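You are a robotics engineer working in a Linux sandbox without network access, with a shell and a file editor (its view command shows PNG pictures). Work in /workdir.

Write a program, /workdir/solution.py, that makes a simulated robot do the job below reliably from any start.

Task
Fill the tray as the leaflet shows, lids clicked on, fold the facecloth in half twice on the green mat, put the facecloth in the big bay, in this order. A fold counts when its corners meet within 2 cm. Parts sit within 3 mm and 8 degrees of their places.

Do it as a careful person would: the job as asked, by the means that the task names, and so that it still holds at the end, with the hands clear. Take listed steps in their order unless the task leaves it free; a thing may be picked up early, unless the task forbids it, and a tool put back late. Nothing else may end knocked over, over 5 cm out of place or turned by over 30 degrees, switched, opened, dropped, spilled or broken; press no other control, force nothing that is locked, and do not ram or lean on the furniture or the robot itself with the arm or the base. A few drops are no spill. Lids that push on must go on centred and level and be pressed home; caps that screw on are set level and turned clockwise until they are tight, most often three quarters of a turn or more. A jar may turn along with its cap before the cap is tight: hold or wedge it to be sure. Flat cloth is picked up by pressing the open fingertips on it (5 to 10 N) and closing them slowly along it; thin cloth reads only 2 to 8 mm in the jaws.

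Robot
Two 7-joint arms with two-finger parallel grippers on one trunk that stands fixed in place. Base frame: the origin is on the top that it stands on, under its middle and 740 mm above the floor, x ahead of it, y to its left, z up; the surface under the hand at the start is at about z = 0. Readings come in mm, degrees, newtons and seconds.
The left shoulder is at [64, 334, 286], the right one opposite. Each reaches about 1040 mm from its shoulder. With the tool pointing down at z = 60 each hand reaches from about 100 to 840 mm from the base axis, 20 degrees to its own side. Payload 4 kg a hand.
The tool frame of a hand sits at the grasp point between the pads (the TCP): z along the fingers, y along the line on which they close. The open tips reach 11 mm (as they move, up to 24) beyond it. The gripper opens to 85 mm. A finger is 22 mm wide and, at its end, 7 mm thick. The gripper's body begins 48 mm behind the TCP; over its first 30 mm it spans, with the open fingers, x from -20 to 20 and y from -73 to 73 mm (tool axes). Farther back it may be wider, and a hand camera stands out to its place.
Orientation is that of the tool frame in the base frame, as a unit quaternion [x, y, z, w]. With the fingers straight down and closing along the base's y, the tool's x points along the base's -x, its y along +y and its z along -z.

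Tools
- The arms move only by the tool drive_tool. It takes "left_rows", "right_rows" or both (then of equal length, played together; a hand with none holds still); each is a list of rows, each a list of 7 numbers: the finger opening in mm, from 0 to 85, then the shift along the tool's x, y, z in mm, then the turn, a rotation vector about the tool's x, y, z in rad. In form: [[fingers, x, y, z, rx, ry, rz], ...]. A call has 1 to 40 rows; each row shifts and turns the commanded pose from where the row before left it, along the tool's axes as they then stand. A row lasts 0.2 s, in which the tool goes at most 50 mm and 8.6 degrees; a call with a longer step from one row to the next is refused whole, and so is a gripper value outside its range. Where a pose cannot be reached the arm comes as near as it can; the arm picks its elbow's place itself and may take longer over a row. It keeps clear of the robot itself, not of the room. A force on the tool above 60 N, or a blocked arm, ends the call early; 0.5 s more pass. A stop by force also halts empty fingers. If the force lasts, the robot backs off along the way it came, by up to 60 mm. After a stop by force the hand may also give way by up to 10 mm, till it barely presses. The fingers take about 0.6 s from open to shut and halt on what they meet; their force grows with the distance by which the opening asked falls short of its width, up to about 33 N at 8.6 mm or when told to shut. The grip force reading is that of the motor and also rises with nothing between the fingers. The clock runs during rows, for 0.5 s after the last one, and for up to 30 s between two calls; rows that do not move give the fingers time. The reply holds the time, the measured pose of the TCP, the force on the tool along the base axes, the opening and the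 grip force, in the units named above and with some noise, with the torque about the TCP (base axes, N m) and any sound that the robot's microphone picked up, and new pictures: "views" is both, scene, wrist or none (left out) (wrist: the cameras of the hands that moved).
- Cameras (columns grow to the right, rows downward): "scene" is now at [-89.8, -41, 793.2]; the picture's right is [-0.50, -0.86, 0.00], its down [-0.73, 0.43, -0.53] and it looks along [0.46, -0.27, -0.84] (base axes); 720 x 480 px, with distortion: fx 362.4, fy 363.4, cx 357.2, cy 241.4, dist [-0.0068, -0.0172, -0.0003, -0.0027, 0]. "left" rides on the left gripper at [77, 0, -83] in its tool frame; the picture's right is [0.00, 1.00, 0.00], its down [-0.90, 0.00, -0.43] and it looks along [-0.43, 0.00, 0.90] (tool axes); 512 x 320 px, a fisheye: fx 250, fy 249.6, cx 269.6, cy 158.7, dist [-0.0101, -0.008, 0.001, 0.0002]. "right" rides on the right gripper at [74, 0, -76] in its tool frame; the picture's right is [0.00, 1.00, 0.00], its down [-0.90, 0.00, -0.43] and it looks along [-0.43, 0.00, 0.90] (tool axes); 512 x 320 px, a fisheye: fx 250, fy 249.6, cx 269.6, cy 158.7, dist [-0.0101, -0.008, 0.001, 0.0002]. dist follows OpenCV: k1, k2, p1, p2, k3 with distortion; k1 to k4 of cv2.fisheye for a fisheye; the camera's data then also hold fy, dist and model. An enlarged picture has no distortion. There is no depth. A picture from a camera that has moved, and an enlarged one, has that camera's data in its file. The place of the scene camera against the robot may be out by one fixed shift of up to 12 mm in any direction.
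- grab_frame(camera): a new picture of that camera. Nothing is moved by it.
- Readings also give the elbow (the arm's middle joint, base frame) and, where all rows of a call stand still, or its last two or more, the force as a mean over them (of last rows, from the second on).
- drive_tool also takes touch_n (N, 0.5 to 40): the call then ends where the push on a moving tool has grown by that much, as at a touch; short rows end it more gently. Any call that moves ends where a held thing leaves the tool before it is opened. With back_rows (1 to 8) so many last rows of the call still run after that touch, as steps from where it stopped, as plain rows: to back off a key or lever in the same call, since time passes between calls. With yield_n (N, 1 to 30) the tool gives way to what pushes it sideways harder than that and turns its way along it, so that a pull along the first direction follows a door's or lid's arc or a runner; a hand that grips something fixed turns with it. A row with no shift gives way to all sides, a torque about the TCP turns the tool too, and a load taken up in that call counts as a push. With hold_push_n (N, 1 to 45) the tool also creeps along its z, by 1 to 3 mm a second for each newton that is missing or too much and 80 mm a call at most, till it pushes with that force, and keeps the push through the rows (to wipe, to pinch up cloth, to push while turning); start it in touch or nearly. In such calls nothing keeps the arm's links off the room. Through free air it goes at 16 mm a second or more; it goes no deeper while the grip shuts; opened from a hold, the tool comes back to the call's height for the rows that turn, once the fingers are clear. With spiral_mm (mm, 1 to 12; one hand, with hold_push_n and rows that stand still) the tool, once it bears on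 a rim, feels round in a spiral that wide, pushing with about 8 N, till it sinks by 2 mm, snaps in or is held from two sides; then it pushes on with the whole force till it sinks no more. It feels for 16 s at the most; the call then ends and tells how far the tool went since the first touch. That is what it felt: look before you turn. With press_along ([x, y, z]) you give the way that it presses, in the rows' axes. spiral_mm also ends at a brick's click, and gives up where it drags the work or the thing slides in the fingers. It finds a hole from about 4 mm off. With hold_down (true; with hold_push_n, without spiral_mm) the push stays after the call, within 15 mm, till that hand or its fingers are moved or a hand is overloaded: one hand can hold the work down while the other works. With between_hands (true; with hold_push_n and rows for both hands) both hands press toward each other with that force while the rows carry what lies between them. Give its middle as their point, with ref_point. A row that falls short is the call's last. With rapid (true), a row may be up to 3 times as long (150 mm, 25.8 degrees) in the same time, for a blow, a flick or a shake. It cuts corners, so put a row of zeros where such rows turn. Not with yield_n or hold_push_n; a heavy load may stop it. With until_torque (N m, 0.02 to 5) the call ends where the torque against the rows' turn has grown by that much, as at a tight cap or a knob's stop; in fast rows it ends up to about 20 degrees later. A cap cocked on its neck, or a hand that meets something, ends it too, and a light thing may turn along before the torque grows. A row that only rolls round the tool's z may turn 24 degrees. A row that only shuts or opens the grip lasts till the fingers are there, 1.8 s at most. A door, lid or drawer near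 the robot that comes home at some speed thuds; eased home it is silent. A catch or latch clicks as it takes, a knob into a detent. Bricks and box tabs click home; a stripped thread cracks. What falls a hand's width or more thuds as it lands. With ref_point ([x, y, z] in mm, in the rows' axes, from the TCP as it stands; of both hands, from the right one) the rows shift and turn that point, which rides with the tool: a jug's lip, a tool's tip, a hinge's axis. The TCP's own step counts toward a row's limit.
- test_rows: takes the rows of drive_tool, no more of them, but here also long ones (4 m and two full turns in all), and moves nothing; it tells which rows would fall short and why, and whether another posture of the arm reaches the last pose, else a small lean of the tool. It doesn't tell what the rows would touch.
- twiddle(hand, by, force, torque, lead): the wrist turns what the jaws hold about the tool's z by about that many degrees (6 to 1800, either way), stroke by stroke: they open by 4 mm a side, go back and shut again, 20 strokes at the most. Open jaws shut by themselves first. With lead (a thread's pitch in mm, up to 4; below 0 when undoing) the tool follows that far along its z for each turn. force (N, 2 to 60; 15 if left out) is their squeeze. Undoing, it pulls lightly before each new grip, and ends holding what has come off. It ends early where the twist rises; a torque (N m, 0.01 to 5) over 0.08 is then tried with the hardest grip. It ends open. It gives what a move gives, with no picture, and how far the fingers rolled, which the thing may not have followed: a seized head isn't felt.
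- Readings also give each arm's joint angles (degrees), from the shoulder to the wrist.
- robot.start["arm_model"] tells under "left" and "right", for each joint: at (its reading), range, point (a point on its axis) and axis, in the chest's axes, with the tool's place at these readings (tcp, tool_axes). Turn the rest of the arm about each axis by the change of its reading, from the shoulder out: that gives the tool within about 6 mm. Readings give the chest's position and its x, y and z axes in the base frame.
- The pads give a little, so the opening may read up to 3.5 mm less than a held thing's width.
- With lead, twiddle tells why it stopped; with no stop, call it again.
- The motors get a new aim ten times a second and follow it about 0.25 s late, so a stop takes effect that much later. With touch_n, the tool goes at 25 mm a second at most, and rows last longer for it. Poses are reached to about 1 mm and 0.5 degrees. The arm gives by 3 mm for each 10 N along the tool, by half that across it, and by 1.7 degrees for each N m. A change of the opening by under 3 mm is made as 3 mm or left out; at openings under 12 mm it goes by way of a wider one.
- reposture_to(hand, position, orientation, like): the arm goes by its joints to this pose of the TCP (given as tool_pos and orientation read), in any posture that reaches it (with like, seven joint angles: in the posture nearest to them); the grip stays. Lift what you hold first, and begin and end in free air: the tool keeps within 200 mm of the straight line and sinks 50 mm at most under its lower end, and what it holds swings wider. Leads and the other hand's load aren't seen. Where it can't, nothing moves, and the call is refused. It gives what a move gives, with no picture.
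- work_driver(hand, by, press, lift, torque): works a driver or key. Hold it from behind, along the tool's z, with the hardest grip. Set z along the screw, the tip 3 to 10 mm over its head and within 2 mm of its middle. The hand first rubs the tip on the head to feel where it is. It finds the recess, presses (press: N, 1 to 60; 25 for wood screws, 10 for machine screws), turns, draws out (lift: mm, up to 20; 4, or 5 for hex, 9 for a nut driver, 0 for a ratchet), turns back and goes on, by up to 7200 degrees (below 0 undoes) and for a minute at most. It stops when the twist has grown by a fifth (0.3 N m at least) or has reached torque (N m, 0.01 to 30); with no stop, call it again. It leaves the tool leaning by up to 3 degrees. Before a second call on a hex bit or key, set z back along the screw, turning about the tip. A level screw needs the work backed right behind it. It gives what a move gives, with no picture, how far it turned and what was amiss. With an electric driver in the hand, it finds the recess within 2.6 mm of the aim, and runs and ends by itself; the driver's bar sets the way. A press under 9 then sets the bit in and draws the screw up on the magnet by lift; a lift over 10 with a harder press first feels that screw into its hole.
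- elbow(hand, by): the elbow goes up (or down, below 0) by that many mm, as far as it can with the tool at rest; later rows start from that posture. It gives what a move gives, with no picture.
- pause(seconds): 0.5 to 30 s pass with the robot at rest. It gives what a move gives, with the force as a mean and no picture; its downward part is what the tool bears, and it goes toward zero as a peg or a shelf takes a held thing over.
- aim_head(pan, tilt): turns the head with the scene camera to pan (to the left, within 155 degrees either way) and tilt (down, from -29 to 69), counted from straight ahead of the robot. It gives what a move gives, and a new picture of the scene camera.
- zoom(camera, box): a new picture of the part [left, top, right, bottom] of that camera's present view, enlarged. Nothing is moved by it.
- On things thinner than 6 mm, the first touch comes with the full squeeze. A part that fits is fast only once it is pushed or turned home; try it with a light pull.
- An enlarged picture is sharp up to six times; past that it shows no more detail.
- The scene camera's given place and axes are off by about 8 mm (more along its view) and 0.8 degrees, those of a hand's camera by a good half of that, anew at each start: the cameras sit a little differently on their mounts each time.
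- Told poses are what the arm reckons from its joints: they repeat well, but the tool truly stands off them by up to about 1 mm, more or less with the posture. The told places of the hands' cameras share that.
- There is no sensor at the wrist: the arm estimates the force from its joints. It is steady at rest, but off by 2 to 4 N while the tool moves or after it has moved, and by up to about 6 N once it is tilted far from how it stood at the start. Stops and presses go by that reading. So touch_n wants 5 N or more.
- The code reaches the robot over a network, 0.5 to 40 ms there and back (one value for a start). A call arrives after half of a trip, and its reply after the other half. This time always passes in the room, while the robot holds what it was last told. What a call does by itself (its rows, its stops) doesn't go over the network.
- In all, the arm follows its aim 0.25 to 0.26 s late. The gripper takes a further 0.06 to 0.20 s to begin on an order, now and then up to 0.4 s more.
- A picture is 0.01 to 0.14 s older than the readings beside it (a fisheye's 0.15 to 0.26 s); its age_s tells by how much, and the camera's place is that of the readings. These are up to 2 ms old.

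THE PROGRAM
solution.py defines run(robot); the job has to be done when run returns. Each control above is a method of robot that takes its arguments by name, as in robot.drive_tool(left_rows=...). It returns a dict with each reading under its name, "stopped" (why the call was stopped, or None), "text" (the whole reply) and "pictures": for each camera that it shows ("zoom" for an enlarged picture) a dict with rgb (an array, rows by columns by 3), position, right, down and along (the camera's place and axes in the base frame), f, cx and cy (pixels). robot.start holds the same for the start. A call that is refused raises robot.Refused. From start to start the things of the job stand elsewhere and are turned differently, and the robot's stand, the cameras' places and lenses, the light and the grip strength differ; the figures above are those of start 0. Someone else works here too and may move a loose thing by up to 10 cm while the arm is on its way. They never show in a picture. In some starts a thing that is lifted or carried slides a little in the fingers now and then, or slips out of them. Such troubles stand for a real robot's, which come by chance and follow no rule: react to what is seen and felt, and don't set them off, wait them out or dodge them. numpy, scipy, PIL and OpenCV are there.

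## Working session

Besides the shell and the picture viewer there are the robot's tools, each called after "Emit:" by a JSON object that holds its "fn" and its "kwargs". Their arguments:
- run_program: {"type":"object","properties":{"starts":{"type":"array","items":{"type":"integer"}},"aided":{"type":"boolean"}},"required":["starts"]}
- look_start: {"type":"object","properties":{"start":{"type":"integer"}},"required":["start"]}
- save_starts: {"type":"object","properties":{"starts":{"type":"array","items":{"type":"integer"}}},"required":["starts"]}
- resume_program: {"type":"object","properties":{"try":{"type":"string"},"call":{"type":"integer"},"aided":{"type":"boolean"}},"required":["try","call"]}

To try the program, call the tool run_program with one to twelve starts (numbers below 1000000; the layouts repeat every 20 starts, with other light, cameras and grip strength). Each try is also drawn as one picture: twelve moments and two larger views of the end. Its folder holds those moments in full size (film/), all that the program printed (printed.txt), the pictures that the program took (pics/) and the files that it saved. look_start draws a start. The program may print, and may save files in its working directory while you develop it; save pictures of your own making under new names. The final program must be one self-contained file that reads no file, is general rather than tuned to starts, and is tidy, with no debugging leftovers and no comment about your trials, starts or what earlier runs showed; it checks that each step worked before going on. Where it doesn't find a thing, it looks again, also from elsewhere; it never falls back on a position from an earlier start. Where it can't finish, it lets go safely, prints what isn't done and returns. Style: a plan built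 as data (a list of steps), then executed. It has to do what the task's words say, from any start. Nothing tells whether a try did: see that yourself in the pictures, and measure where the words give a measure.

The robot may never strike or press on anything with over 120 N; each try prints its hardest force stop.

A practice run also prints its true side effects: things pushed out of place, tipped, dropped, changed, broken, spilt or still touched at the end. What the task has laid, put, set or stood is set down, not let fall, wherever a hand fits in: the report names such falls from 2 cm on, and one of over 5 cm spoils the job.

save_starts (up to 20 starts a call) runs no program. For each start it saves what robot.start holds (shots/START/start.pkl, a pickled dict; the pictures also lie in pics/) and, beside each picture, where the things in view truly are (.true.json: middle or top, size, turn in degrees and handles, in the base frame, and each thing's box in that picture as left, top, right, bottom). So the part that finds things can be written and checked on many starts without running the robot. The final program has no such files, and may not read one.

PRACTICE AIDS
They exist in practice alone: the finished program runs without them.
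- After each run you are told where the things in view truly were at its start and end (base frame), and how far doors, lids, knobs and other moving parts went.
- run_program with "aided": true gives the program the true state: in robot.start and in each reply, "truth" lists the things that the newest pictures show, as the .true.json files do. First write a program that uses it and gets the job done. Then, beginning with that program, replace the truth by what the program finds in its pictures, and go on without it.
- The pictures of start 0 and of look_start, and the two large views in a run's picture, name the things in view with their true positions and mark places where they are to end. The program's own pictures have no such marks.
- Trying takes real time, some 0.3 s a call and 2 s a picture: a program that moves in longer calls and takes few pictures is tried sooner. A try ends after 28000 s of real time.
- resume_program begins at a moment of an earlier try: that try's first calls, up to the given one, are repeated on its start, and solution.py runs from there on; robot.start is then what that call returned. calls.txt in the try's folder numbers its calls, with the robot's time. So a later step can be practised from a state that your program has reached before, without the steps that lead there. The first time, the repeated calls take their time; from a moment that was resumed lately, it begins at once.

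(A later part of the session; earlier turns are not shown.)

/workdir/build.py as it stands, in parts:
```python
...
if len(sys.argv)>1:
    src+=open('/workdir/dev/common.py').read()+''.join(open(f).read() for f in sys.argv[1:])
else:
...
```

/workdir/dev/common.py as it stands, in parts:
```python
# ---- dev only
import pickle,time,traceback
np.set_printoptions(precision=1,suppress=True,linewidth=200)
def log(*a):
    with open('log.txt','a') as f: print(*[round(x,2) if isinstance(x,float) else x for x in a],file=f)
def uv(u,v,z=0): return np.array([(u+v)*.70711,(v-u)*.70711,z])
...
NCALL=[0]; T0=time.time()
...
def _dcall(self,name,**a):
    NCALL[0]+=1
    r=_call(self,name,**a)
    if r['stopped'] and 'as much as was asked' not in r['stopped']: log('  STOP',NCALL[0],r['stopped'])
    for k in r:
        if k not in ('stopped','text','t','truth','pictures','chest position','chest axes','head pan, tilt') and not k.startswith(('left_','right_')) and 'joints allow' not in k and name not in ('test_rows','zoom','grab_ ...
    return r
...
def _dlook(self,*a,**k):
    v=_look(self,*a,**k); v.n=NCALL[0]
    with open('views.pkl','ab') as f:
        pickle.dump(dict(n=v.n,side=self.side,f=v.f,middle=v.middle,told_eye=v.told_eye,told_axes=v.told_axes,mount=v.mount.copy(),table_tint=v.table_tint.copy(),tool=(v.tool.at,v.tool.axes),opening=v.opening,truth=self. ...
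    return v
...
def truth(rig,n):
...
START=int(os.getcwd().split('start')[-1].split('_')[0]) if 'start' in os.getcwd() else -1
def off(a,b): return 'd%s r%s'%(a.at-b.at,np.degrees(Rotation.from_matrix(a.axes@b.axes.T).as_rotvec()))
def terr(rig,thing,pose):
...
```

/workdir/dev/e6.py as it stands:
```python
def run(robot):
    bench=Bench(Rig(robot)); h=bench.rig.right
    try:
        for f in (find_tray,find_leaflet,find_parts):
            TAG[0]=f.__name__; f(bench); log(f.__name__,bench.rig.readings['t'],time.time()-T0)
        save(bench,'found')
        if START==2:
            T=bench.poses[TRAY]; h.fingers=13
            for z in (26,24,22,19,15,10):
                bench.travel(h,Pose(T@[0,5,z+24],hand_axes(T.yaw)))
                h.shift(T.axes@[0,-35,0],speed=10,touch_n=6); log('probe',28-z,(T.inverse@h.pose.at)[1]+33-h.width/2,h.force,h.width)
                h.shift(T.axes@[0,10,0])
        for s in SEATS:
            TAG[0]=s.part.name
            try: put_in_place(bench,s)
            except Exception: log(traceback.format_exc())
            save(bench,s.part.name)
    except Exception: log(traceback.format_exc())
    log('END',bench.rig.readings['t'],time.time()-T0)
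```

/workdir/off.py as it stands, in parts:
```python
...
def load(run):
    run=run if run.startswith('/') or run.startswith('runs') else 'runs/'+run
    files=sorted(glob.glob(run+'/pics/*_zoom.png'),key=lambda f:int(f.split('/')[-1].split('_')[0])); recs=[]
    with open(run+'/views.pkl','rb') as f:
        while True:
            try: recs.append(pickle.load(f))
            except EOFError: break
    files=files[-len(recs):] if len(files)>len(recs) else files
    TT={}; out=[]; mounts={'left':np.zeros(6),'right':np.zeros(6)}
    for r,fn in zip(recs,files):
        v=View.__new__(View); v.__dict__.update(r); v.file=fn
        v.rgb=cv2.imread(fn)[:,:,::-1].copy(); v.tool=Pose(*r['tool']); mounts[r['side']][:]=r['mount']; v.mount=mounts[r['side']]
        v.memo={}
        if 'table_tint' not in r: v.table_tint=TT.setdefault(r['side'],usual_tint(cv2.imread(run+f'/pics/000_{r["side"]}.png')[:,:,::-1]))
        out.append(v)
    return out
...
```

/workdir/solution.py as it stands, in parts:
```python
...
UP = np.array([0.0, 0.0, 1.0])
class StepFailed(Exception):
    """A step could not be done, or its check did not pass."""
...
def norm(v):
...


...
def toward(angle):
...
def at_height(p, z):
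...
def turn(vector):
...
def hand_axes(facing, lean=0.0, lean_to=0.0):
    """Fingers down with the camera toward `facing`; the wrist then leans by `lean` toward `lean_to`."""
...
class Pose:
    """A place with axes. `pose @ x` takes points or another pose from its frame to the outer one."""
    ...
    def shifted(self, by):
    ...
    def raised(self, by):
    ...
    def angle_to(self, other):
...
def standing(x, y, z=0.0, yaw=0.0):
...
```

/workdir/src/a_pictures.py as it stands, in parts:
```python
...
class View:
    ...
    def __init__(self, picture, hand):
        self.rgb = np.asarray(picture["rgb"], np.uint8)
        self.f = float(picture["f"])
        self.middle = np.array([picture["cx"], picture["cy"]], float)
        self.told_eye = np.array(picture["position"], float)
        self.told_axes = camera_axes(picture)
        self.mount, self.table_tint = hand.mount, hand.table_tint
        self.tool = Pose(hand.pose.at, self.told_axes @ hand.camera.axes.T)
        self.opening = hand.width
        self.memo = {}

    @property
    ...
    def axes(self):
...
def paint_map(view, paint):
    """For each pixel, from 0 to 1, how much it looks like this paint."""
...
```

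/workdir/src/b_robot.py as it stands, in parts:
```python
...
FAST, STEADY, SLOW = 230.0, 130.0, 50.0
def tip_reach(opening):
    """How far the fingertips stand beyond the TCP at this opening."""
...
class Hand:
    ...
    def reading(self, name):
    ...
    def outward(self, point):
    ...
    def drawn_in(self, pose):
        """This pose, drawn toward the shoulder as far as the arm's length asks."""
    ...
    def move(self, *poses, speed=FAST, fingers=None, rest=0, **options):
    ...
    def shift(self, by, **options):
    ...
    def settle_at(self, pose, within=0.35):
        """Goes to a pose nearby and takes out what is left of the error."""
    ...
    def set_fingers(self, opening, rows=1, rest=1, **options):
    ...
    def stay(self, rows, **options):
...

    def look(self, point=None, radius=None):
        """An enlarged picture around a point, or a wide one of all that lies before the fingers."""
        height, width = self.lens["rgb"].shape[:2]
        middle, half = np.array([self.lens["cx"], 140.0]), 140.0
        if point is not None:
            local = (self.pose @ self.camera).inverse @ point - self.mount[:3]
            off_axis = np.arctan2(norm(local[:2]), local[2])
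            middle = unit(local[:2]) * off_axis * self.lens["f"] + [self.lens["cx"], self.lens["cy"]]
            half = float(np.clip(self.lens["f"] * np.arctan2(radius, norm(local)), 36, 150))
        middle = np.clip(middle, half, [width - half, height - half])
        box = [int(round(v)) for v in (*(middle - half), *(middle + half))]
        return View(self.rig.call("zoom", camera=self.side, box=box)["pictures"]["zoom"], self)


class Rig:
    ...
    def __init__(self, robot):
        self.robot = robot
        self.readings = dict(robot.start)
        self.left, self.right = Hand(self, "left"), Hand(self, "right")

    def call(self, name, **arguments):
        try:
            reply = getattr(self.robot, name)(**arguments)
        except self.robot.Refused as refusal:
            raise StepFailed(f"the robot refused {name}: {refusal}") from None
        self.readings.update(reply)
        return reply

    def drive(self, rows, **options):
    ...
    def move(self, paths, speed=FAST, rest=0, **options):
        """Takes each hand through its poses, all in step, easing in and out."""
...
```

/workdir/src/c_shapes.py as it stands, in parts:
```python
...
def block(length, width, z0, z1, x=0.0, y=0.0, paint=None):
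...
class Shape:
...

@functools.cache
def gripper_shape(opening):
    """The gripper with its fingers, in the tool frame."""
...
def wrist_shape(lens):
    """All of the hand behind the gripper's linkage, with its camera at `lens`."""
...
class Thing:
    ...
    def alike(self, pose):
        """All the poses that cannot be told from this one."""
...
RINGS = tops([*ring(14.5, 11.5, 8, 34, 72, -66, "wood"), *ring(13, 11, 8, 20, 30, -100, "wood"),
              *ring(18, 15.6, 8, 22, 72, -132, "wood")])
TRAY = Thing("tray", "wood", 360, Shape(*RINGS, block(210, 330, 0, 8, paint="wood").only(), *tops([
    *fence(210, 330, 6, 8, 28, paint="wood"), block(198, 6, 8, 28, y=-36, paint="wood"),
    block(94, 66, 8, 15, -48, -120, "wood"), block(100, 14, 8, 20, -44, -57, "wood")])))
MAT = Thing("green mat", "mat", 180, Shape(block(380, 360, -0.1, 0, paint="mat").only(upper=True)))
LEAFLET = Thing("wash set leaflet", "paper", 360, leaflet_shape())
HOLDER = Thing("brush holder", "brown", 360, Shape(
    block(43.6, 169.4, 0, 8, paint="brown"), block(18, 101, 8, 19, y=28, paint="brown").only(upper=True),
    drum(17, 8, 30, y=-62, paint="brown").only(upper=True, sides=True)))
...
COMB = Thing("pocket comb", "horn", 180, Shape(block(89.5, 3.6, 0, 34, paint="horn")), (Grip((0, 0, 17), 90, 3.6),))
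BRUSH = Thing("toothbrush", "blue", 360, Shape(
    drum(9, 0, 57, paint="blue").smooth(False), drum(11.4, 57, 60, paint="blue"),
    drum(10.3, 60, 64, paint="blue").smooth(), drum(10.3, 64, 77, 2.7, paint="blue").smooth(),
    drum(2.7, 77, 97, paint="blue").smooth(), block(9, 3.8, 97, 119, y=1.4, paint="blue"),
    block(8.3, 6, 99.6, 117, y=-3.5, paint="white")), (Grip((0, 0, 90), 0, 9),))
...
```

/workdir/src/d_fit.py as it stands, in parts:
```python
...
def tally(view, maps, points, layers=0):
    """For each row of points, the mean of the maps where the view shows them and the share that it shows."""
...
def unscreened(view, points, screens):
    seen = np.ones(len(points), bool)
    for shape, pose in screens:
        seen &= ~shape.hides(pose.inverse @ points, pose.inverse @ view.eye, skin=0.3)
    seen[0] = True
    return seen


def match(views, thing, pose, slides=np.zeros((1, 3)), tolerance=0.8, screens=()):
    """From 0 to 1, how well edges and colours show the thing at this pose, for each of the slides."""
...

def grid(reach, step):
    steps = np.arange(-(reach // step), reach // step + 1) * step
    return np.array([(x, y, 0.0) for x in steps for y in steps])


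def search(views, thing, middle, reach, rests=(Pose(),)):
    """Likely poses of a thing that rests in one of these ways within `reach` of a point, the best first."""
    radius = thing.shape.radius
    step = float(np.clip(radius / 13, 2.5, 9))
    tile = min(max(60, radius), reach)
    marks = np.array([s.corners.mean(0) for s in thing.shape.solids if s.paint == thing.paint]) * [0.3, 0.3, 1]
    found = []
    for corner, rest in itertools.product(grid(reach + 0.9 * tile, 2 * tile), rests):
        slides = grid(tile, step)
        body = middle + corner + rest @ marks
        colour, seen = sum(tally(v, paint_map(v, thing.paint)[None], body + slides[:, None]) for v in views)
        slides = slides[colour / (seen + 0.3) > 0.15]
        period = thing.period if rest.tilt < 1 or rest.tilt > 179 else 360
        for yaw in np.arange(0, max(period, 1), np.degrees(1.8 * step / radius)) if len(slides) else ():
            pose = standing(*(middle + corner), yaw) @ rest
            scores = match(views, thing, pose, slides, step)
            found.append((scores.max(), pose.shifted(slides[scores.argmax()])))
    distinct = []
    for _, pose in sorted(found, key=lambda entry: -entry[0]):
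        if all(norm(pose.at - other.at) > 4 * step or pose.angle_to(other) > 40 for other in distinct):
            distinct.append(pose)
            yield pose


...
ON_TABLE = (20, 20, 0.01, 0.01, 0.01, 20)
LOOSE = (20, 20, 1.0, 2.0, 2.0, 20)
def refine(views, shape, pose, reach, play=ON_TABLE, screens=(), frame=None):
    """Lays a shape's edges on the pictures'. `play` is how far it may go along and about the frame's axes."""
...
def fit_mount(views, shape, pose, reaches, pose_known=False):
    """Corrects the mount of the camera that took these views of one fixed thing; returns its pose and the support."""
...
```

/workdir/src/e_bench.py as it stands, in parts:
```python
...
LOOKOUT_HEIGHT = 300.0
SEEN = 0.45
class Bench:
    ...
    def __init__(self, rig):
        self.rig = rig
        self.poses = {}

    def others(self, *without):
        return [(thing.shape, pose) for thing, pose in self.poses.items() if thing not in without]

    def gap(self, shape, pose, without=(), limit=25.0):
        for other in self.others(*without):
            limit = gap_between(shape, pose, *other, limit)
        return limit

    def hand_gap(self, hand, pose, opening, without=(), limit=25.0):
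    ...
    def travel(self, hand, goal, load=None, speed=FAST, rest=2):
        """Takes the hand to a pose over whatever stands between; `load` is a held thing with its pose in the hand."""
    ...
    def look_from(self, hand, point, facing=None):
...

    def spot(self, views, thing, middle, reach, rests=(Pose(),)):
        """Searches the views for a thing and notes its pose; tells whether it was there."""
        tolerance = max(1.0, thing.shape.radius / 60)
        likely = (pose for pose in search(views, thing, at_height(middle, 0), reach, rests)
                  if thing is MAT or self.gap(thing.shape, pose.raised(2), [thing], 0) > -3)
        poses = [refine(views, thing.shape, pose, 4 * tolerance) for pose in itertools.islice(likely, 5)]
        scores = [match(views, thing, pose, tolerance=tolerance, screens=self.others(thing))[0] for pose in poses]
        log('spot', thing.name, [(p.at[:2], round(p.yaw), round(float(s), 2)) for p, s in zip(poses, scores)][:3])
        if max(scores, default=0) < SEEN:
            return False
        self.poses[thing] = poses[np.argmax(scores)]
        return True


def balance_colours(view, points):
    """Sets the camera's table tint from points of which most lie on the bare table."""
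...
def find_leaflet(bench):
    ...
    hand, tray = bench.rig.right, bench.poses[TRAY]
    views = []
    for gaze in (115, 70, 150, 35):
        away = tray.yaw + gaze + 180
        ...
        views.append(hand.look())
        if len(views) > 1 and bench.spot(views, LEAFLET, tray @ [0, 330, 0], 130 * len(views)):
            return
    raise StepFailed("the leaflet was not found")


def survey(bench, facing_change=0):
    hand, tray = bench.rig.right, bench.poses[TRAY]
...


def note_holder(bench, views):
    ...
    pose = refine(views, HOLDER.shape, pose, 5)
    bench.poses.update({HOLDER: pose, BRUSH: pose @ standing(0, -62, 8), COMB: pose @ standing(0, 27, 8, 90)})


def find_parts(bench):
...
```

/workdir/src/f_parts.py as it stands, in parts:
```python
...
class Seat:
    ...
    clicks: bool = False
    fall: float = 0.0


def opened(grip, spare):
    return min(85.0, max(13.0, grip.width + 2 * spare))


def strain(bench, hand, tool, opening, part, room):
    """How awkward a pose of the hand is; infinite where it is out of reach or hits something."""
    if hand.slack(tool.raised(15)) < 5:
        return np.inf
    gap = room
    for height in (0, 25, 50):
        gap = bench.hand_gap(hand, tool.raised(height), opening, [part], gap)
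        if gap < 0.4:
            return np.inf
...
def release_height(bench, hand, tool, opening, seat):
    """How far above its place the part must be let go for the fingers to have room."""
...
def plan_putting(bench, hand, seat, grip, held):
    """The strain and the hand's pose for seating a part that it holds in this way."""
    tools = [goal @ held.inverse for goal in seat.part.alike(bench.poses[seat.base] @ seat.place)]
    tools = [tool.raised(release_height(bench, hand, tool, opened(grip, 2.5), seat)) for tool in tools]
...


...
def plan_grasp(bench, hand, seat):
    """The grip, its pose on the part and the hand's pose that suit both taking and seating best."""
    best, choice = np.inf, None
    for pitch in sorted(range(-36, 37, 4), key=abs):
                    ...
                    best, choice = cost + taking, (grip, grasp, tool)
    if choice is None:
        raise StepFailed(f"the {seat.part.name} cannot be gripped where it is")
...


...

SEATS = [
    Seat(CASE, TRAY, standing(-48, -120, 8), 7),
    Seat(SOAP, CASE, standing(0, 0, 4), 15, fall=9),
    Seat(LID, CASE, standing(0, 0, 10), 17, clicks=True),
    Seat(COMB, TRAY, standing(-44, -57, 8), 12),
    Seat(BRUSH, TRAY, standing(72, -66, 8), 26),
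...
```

```bash
cd /workdir && python3 - <<'E'
s=open('src/c_shapes.py').read()
s=s.replace('block(18, 101, 8, 19, y=28, paint="brown")','block(18, 107, 8, 20, y=27, paint="brown")')
open('src/c_shapes.py','w').write(s)
s=open('src/b_robot.py').read()
s=s.replace('''        self.readings = dict(robot.start)
''','''        self.readings = dict(robot.start)
        self.clicks = 0
''').replace('''        self.readings.update(reply)
''','''        self.readings.update(reply)
        self.clicks += "click" in str(reply.get("heard"))
''').replace('''    def look(self, point=None''','''    def press_down(self, force, rows, **options):
        return self.stay(rows, hold_push_n=force, press_along=(-UP @ self.pose.axes).tolist(), **options)

    def bodies(self):
        return [(gripper_shape(round(self.width)), self.pose), (self.wrist, self.pose)]

    def look(self, point=None''')
open('src/b_robot.py','w').write(s)
s=open('src/a_pictures.py').read()
s=s.replace('''        self.memo = {}
''','''        self.other_hand = [body for h in (hand.rig.left, hand.rig.right) if h is not hand for body in h.bodies()]
        self.memo = {}
''')
open('src/a_pictures.py','w').write(s)
s=open('src/d_fit.py').read()
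s=s.replace("    for shape, pose in screens:\n","    for shape, pose in (*screens, *view.other_hand):\n")
s=s.replace('''def search(views, thing, middle, reach, rests=(Pose(),)):
    """Likely poses of a thing that rests in one of these ways within `reach` of a point, the best first."""
    radius = thing.shape.radius
    step = float(np.clip(radius / 13, 2.5, 9))
    tile = min(max(60, radius), reach)
''','''def search_step(thing):
    return float(np.clip(thing.shape.radius / 13, 2.5, 9))


def turned_ways(thing, rest, first, last):
    """A way to rest, turned from one heading to another in steps fine enough for a search."""
    step = np.degrees(1.8 * search_step(thing) / thing.shape.radius)
    return [standing(0, 0, 0, yaw) @ rest for yaw in np.arange(first, last + 0.1, step)]


def search(views, thing, middle, reach, ways):
    """Likely poses of a thing that rests in one of these ways within `reach` of a point, the best first."""
    step = search_step(thing)
    tile = min(max(60, thing.shape.radius), reach)
''')
a=s.index("    for corner, rest in itertools.product(grid(reach"); b=s.index("    distinct = []")
s=s[:a]+'''    for corner, way in itertools.product(grid(reach + 0.9 * tile, 2 * tile), ways):
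        pose, slides = way.shifted(middle + corner), grid(tile, step)
        colour, seen = sum(tally(v, paint_map(v, thing.paint)[None], pose @ marks + slides[:, None]) for v in views)
        slides = slides[colour / (seen + 0.3) > 0.2]
        if len(slides):
            scores = match(views, thing, pose, slides, step)
            found.append((scores.max(), pose.shifted(slides[scores.argmax()])))
'''+s[b:]
s=s.replace("def grid(reach, step):","@functools.cache\ndef grid(reach, step):")
open('src/d_fit.py','w').write(s)
s=open('src/e_bench.py').read()
s=s.replace('''        self.poses = {}
''','''        self.poses = {}
        self.carriers = {}

    def note(self, thing, pose):
        """Notes a new pose; what stands in the thing has gone along with it."""
        for rider, carrier in self.carriers.items():
            if carrier is thing:
                self.poses[rider] = pose @ self.poses[thing].inverse @ self.poses[rider]
        self.poses[thing] = pose
''')
s=s.replace("def spot(self, views, thing, middle, reach, rests=(Pose(),)):","def spot(self, views, thing, middle, reach, ways=None, needed=SEEN):")
s=s.replace('''        likely = (pose for pose in search(views, thing, at_height(middle, 0), reach, rests)
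                  if thing is MAT or self.gap(thing.shape, pose.raised(2), [thing], 0) > -3)
''','''        ways = ways or turned_ways(thing, Pose(), 0, thing.period)
        own = [thing, *(rider for rider, carrier in self.carriers.items() if carrier is thing)]
        likely = (pose for pose in search(views, thing, at_height(middle, 0), reach, ways)
                  if self.gap(thing.shape, pose.raised(2), own, 0) > -3)
''').replace("screens=self.others(thing))[0] for pose in poses]","screens=self.others(*own))[0] for pose in poses]").replace("default=0) < SEEN","default=0) < needed").replace("self.poses[thing] = poses[np.argmax(scores)]","self.note(thing, poses[np.argmax(scores)])")
s=s.replace("[(p.at[:2], round(p.yaw), round(float(s), 2)) for p, s in zip(poses, scores)][:3]","*['%.2f' % s for s in scores], poses and terr(self.rig, thing, poses[np.argmax(scores)])")
s=s.replace("bench.spot(views, LEAFLET, tray @ [0, 330, 0], 130 * len(views)):","bench.spot(views, LEAFLET, tray @ [0, 330, 0], 130 * len(views), facing_tray, 0.36):").replace('''    views = []
    for gaze''','''    views, facing_tray = [], turned_ways(LEAFLET, Pose(), tray.yaw - 45, tray.yaw + 45)
    for gaze''')
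s=s.replace('''def survey(''','''def post_watcher(bench):
    """Sets the left hand where its camera sees the tray's seats from the side, and corrects that camera's mount."""
    hand, tray = bench.rig.left, bench.poses[TRAY]
    seats = tray @ [0, -100, 20]
    gaze = hand.outward(seats)
    for distance, height in ((320, 180), (290, 220)):
        bench.travel(hand, Pose(at_height(seats - toward(gaze) * distance, height), hand_axes(gaze, -78, gaze)), rest=3)
        views = [hand.look(tray.at, 260), hand.look(seats, 125), hand.look(tray @ [55, -100, 20], 65)]
        balance_colours(views[0], tray @ [260, 0, 0] + grid(150, 10))
        fit_mount(views, Shape(*RINGS), tray, (16, 7, 3), pose_known=True)
        _, support = fit_mount(views, TRAY.shape, tray, (2, 1, 1), pose_known=True)
        log('watcher', hand.mount, support, hand.table_tint * 100, hand.reading('joint angles'))
        if support > 0.45:
            return
        hand.mount[:] = 0
    raise StepFailed("the left camera could not be set on the tray")


def survey(''')
s=s.replace('''COMB: pose @ standing(0, 27, 8, 90)})
''','''COMB: pose @ standing(0, 27, 8, 90)})
    bench.carriers.update({BRUSH: HOLDER, COMB: HOLDER})
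''')
s+='''

def find_again(bench, thing):
    """Looks for a thing that is no longer where it was seen: first around that place, then everywhere."""
    hand, last = bench.rig.right, bench.poses[thing].at
    views = []
    for roll in (-50, 50):
        facing = hand.outward(last) + roll
        views.append(bench.look_from(hand, at_height(last + toward(facing) * 40, LOOKOUT_HEIGHT), facing))
    if not bench.spot(views, thing, last, 170) and not bench.spot(views + survey(bench), thing, last, 400):
        raise StepFailed(f"the {thing.name} was not found again")
'''
open('src/e_bench.py','w').write(s)

s=open('src/f_parts.py').read()
s=s.replace('''    fall: float = 0.0
''','''    fall: float = 0.0

    def goals(self, bench):
        return self.part.alike(bench.poses[self.base] @ self.place)


class Stopover(Seat):
    """A place in the big bay where a part is set down, turned any way, to be gripped anew."""

    def __init__(self, part):
        super().__init__(part, TRAY, standing(0, 63, 8), depth=12, fall=4)

    def goals(self, bench):
        return [bench.poses[TRAY] @ self.place @ standing(0, 0, 0, yaw) for yaw in range(0, 360, 30)]
''')
s=s.replace("for goal in seat.part.alike(bench.poses[seat.base] @ seat.place)]","for goal in seat.goals(bench)]")
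s=s.replace('''    """The grip, its pose on the part and the hand's pose that suit both taking and seating best."""''','''    """The strain, the grip, its pose on the part and the hand's pose that suit taking and seating best."""''')
s=s.replace("best, choice = np.inf, None","best, choice = np.inf, (None, None, None)")
a=s.index("    if choice is None:")
s=s[:a]+'''    return best, *choice


def measure(bench, views, thing, reach, play=ON_TABLE, screens=()):
    """Refines a thing's noted pose in close views; tells whether it is still there."""
    pose, screens = bench.poses[thing], [*screens, *bench.others(thing)]
    starts = [pose @ standing(0, 0, 0, yaw) for yaw in ((0, -4, 4) if thing.period and reach > 3 else (0,))]
    poses = [refine(views, thing.shape, start, reach, play, screens, Pose(pose.at)) for start in starts]
    scores = [match(views[-1:], thing, found, screens=screens)[0] for found in poses]
    log('  measure', thing.name, max(scores), off(poses[np.argmax(scores)], pose), terr(bench.rig, thing, poses[np.argmax(scores)]))
    if max(scores) < SEEN:
        return False
    bench.note(thing, poses[np.argmax(scores)])
    return True


def close_look(hand, thing, pose, spare=12):
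    return hand.look(pose @ thing.shape.middle, thing.shape.radius + spare)


def both_look(rig, thing, pose, spare):
    return [close_look(hand, thing, pose, spare) for hand in (rig.left, rig.right)]


def pose_in_hand(bench, views, part, held):
    """Measures how the part sits in the fingers, starting from how it sat before."""
    tool, screens = views[-1].tool, bench.others()
    pads, expected = tool @ Pose((0, 0, tip_reach(views[-1].opening) - 6)), tool @ held
    slides = grid(16, 2)[:, [0, 2, 1]] @ pads.axes.T
    swung = [pads @ Pose(axes=turn([0, np.radians(a), 0])) @ pads.inverse @ expected for a in range(-30, 31, 3)]
    scores = np.array([match(views, part, pose, slides, 1.5, screens) for pose in swung])
    which, slide = np.unravel_index(scores.argmax(), scores.shape)
    poses = [refine(views, part.shape, pose, 2, (3, 1, 3, 2, 3, 2), screens, pads)
             for pose in (expected, swung[which].shifted(slides[slide]))]
    kept, slid = (match(views, part, pose, tolerance=0.5, screens=screens)[0] for pose in poses)
    log('  in hand', views[-1].opening, kept, slid, off(pads.inverse @ poses[int(slid > kept + 0.02)], pads.inverse @ expected), terr(bench.rig, part, poses[int(slid > kept + 0.02)]))
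    return tool.inverse @ poses[int(slid > kept + 0.02)] if max(kept, slid) > 0.35 else held


class Slipped(Exception):
    """What the hand held has left it."""


def check_hold(hand, grip):
    if hand.width < max(0.8, grip.width - 8.5):
        raise Slipped


def take(bench, hand, seat):
    """Grips the part; returns the grip and the part's pose in the hand, or None if that has to be tried anew."""
    part = seat.part
    mark = bench.carriers.get(part, part) if part is COMB else part
    play = LOOSE if mark in bench.carriers else ON_TABLE
    top = (bench.poses[part] @ part.shape.corners)[:, 2].max()
    views = []
    for clearance, spare, reach in ((70, 25, 6), (32, 6, 1.5)):
        _, grip, grasp, tool = plan_grasp(bench, hand, seat)
        if tool is None:
            return None
        hand.fingers = opened(grip, spare)
        bench.travel(hand, hand.drawn_in(tool.raised(top + clearance - tool.at[2])))
        views.append(close_look(hand, mark, bench.poses[mark]))
        relative = bench.poses[part].inverse @ tool.at
        if not measure(bench, views, mark, reach, play):
            find_again(bench, bench.carriers.get(part, part))
            return None
    tool = Pose(bench.poses[part] @ relative, tool.axes)
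    above = hand.pose
    hand.move(tool, speed=SLOW, touch_n=8)
    if norm(hand.pose.at - tool.at) < 3:
        hand.settle_at(tool, 0.5)
        hand.set_fingers(max(0.0, grip.width - 12), rows=4, rest=2)
        if max(0.8, grip.width - 8.5) < hand.width < grip.width + 5:
            del bench.poses[part]
            bench.carriers.pop(part, None)
            return grip, grasp.inverse
        hand.set_fingers(opened(grip, 6))
    log('  MISSED', hand.pose.at - tool.at, hand.width)
    hand.move(above, speed=STEADY)
    return None


def check_base(bench, hand, seat, held, views):
    """Measures the tray, and the part on it that takes the held one; tells whether they were where expected."""
    load = [(seat.part.shape, hand.pose @ held)]
    seats = bench.poses[TRAY] @ [0, -100, 20]
    if not measure(bench, [hand.look(seats, 125), bench.rig.left.look(seats, 125)], TRAY, 2, screens=load):
        if not bench.spot([bench.rig.left.look(bench.poses[TRAY].at, 300), hand.look()], TRAY, bench.poses[TRAY].at, 130):
            raise StepFailed("the tray was not found again")
        return False
    return seat.base is TRAY or measure(bench, views[::-1], seat.base, 1.5, (1, 1, 0.1, 0.5, 0.5, 1), load) or True


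def slide_in(hand, seat, tool, fall):
    """Lowers the part into its seat by feel; tells whether it went all the way."""
    def short():
        return hand.pose.at[2] - tool.at[2] - fall

    clicks = hand.rig.clicks
    hand.settle_at(tool.raised(seat.depth + 5), 0.3)
    reply = hand.move(tool.raised(fall or -3), speed=SLOW, touch_n=7)
    log('  down', bool(reply["stopped"]), fall, hand.pose.at - tool.at, hand.force)
    if short() > (6 if seat.clicks else 2):
        reply = hand.press_down(10, 3, spiral_mm=3)
        log('  SPIRAL', hand.pose.at - tool.at, hand.force)
    if seat.clicks and short() <= 6:
        hand.press_down(28, 10)
        log('  press', hand.pose.at - tool.at, hand.force, hand.rig.clicks - clicks)
    return short() <= (6 if seat.clicks else 2)


def put(bench, hand, seat, grip, held):
    """Carries the held part to its seat, or to a stopover if the seat does not suit, and lets it go there."""
    part = seat.part
    hand.move(hand.drawn_in(hand.pose.raised(28)), speed=STEADY)
    for attempt in range(7):
        check_hold(hand, grip)
        cost, tool = plan_putting(bench, hand, seat, grip, held)
        if attempt == 4 or not np.isfinite(cost):
            seat = Stopover(part)
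            cost, tool = plan_putting(bench, hand, seat, grip, held)
        bench.travel(hand, tool.raised(seat.depth + 12), (part, held), STEADY)
        check_hold(hand, grip)
        views = both_look(bench.rig, part, hand.pose.raised(-10) @ held, 25)
        held = pose_in_hand(bench, views, part, held)
        if not check_base(bench, hand, seat, held, views):
            continue
        aimed = min((goal @ held.inverse for goal in seat.goals(bench)), key=tool.angle_to)
        if aimed.angle_to(tool) > 12 or not np.isfinite(plan_putting(bench, hand, seat, grip, held)[0]):
            continue
        if slide_in(hand, seat, aimed, release_height(bench, hand, aimed, opened(grip, 2.5), seat)):
            bench.poses[part], bench.carriers[part] = aimed @ held, TRAY
            hand.set_fingers(opened(grip, 2.5), rows=2)
            hand.shift(UP * (part.shape.size[2] - grip.tips[2] + 15), speed=STEADY)
            return
        hand.move(aimed.raised(seat.depth + 12), speed=SLOW)
    raise StepFailed(f"the {part.name} could not be set down")


def is_seated(bench, hand, seat):
    """Looks whether the part sits in its place."""
    part = seat.part
    if norm(bench.poses[part].at - seat.goals(bench)[0].at) > 20:
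        return False
    hand.shift(UP * 45, fingers=60, rest=2)
    if not measure(bench, both_look(bench.rig, part, bench.poses[part], 15), part, 2.5, LOOSE):
        return False
    pose = bench.poses[part]
    goal = min(seat.goals(bench), key=pose.angle_to)
    log('  seated', off(pose, goal))
    return norm(pose @ part.shape.middle - goal @ part.shape.middle) < 2.4 and (
        pose.angle_to(goal) if part.period else pose.tilt) < 6


def put_in_place(bench, seat):
    hand, part = bench.rig.right, seat.part
    for _ in range(4):
        log(part.name, NCALL[0], bench.rig.readings['t'])
        direct = plan_grasp(bench, hand, seat)[0]
        via = Stopover(part)
        target = via if direct > 50 and plan_grasp(bench, hand, via)[0] + 45 < direct else seat
        log('  plan', direct, target is via)
        taken = take(bench, hand, target)
        if taken:
            try:
                put(bench, hand, target, *taken)
            except Slipped:
                hand.look(); bench.rig.left.look()
                log('  SLIPPED', hand.pose.at, truth(bench.rig, part.name))
                bench.poses[part] = standing(*hand.pose.at[:2])
                hand.shift(UP * 60, fingers=85)
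                find_again(bench, part)
                continue
            if is_seated(bench, hand, seat):
                return
    raise StepFailed(f"the {part.name} does not sit in its place")


'''+s[s.index("SEATS = ["):]
open('src/f_parts.py','w').write(s)
s=open('dev/e6.py').read()
s=s[:s.index("        if START==2")]+s[s.index("        for s in SEATS"):]
s=s.replace("find_leaflet,find_parts","find_leaflet,find_parts,post_watcher").replace("            except Exception: log(traceback.format_exc())\n            save","            except StepFailed as e: log('FAILED',e)\n            save")
open('dev/e6.py','w').write(s)
s=open('dev/common.py').read()
s=s.replace("and 'joints allow' not in k","and 'joints allow' not in k and 'as much as was asked' not in str(r[k])").replace("opening=v.opening,","opening=v.opening,other=[(h.pose.at,h.pose.axes,h.width,h.camera.at) for h in (self.rig.left,self.rig.right) if h is not self][0],")
s=s.replace("print(*[round(x,2) if isinstance(x,float) else x for x in a],file=f)","print(re.sub(r'(?<=\\S) +',' ',' '.join(str(round(x,2) if isinstance(x,float) else x) for x in a)).replace('[ ','[').replace(' ]',']'),file=f)").replace("import pickle,","import re,pickle,")
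open('dev/common.py','w').write(s)
s=open('off.py').read()
s=s.replace("        v.memo={}\n","        v.memo={}; o=r.get('other'); v.other_hand=[(gripper_shape(round(o[2])),Pose(*o[:2])),(wrist_shape(o[3]),Pose(*o[:2]))] if o else []\n")
open('off.py','w').write(s)
E
cat > lint.py <<'E'
import ast,sys,builtins,symtable
src=open('solution.py').read(); top=symtable.symtable(src,'s','exec')
G={s.get_name() for s in top.get_symbols() if s.is_assigned() or s.is_imported() or s.is_namespace()}|set(dir(builtins)); used=set()
def walk(t):
    for s in t.get_symbols():
        if s.is_global() and s.is_referenced():
            used.add(s.get_name())
            if s.get_name() not in G: print('UNDEFINED',s.get_name(),'in',t.get_name())
        if '-u' in sys.argv and t.get_type()=='function' and s.is_local() and not s.is_referenced() and s.get_name() not in('_','self') and not any(s.get_name() in c.get_identifiers() for c in t.get_children()) and not s.get_name().startswith('.'): print('unused local',s.get_name(),t.get_name())
    for c in t.get_children(): walk(c)
walk(top)
if '-u' in sys.argv:
    print('unused',G-used-set(dir(builtins)))
    T=ast.parse(src); attrs={n.attr for n in ast.walk(T) if isinstance(n,ast.Attribute)}
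    print('unused methods',[f.name for c in ast.walk(T) if isinstance(c,ast.ClassDef) for f in c.body if isinstance(f,ast.FunctionDef) and f.name not in attrs and not f.name.startswith('__')])
    print('long',[i+1 for i,l in enumerate(src.splitlines()) if len(l)>120])
E
python3 build.py dev/e6.py; python3 lint.py
```

```text
(no output)
```

Emit:
{"fn": "run_program", "kwargs": {"starts": [6], "aided": true}}

```text
start 6: the program ran to its end; ended at 966 s after 486 calls; force stops 0; side effects: none; picture: runs/012_start6/film.png
truly, at the start (base frame, mm): soap case middle [432.0, -705.0, 10.0], turned 43.0 degrees; soap bar middle [514.0, -621.0, 12.0], turned 45.0 degrees; pocket comb middle [684.0, -565.0, 25.0], turned 35.0 degrees; toothbrush middle [612.0, -617.0, 68.0], turned -55.0 degrees; toothpaste tube middle [746.0, -622.0, 45.0], turned -48.0 degrees; balm stick middle [464.0, -788.0, 26.0], turned 148.0 degrees; soap case lid middle [577.0, -521.0, 11.0], turned 41.0 degrees; toothbrush cap middle [633.0, -446.0, 32.0], turned 127.0 degrees; balm cap middle [669.0, -691.0, 11.0], turned -32.0 degrees; facecloth middle [105.0, -163.0, 22.0], its own corners [[136.0, -96.0, 27.0], [138.0, -186.0, 2.0], [181.0, -133.0, 3.0], [-34.0, -153.0, 3.0]], 24% lying open; green mat top [173.0, -251.0, 0.0], turned -45.0 degrees; big bay top [444.0, -440.0, 8.0], turned -45.0 degrees; tray middle [400.0, -484.0, 17.0], turned -45.0 degrees; brush holder middle [662.0, -581.0, 15.0], turned -55.0 degrees; wash set leaflet middle [667.0, -278.0, 133.0], turned -50.0 degrees
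truly, at the end (base frame, mm): soap case middle [277.0, -534.0, 18.0], turned -45.0 degrees; soap bar middle [277.0, -533.0, 24.0], turned -45.0 degrees; pocket comb middle [325.0, -493.0, 25.0], turned -45.0 degrees; toothbrush middle [415.0, -431.0, 20.0], turned -165.0 degrees; toothpaste tube middle [353.0, -628.0, 53.0], turned -47.0 degrees; balm stick middle [347.0, -576.0, 34.0], turned 92.0 degrees; soap case lid middle [577.0, -521.0, 11.0], turned 41.0 degrees; toothbrush cap middle [411.0, -518.0, 20.0], turned -149.0 degrees; balm cap middle [347.0, -576.0, 53.0], turned -90.0 degrees; facecloth middle [105.0, -163.0, 22.0], its own corners [[136.0, -96.0, 27.0], [138.0, -186.0, 2.0], [181.0, -133.0, 3.0], [-34.0, -153.0, 3.0]], 24% lying open; green mat top [173.0, -251.0, 0.0], turned -45.0 degrees; big bay top [441.0, -440.0, 8.0], turned -45.0 degrees; tray middle [396.0, -484.0, 17.0], turned -45.0 degrees; brush holder middle [662.0, -581.0, 15.0], turned -55.0 degrees; wash set leaflet middle [667.0, -278.0, 133.0], turned -50.0 degrees
```

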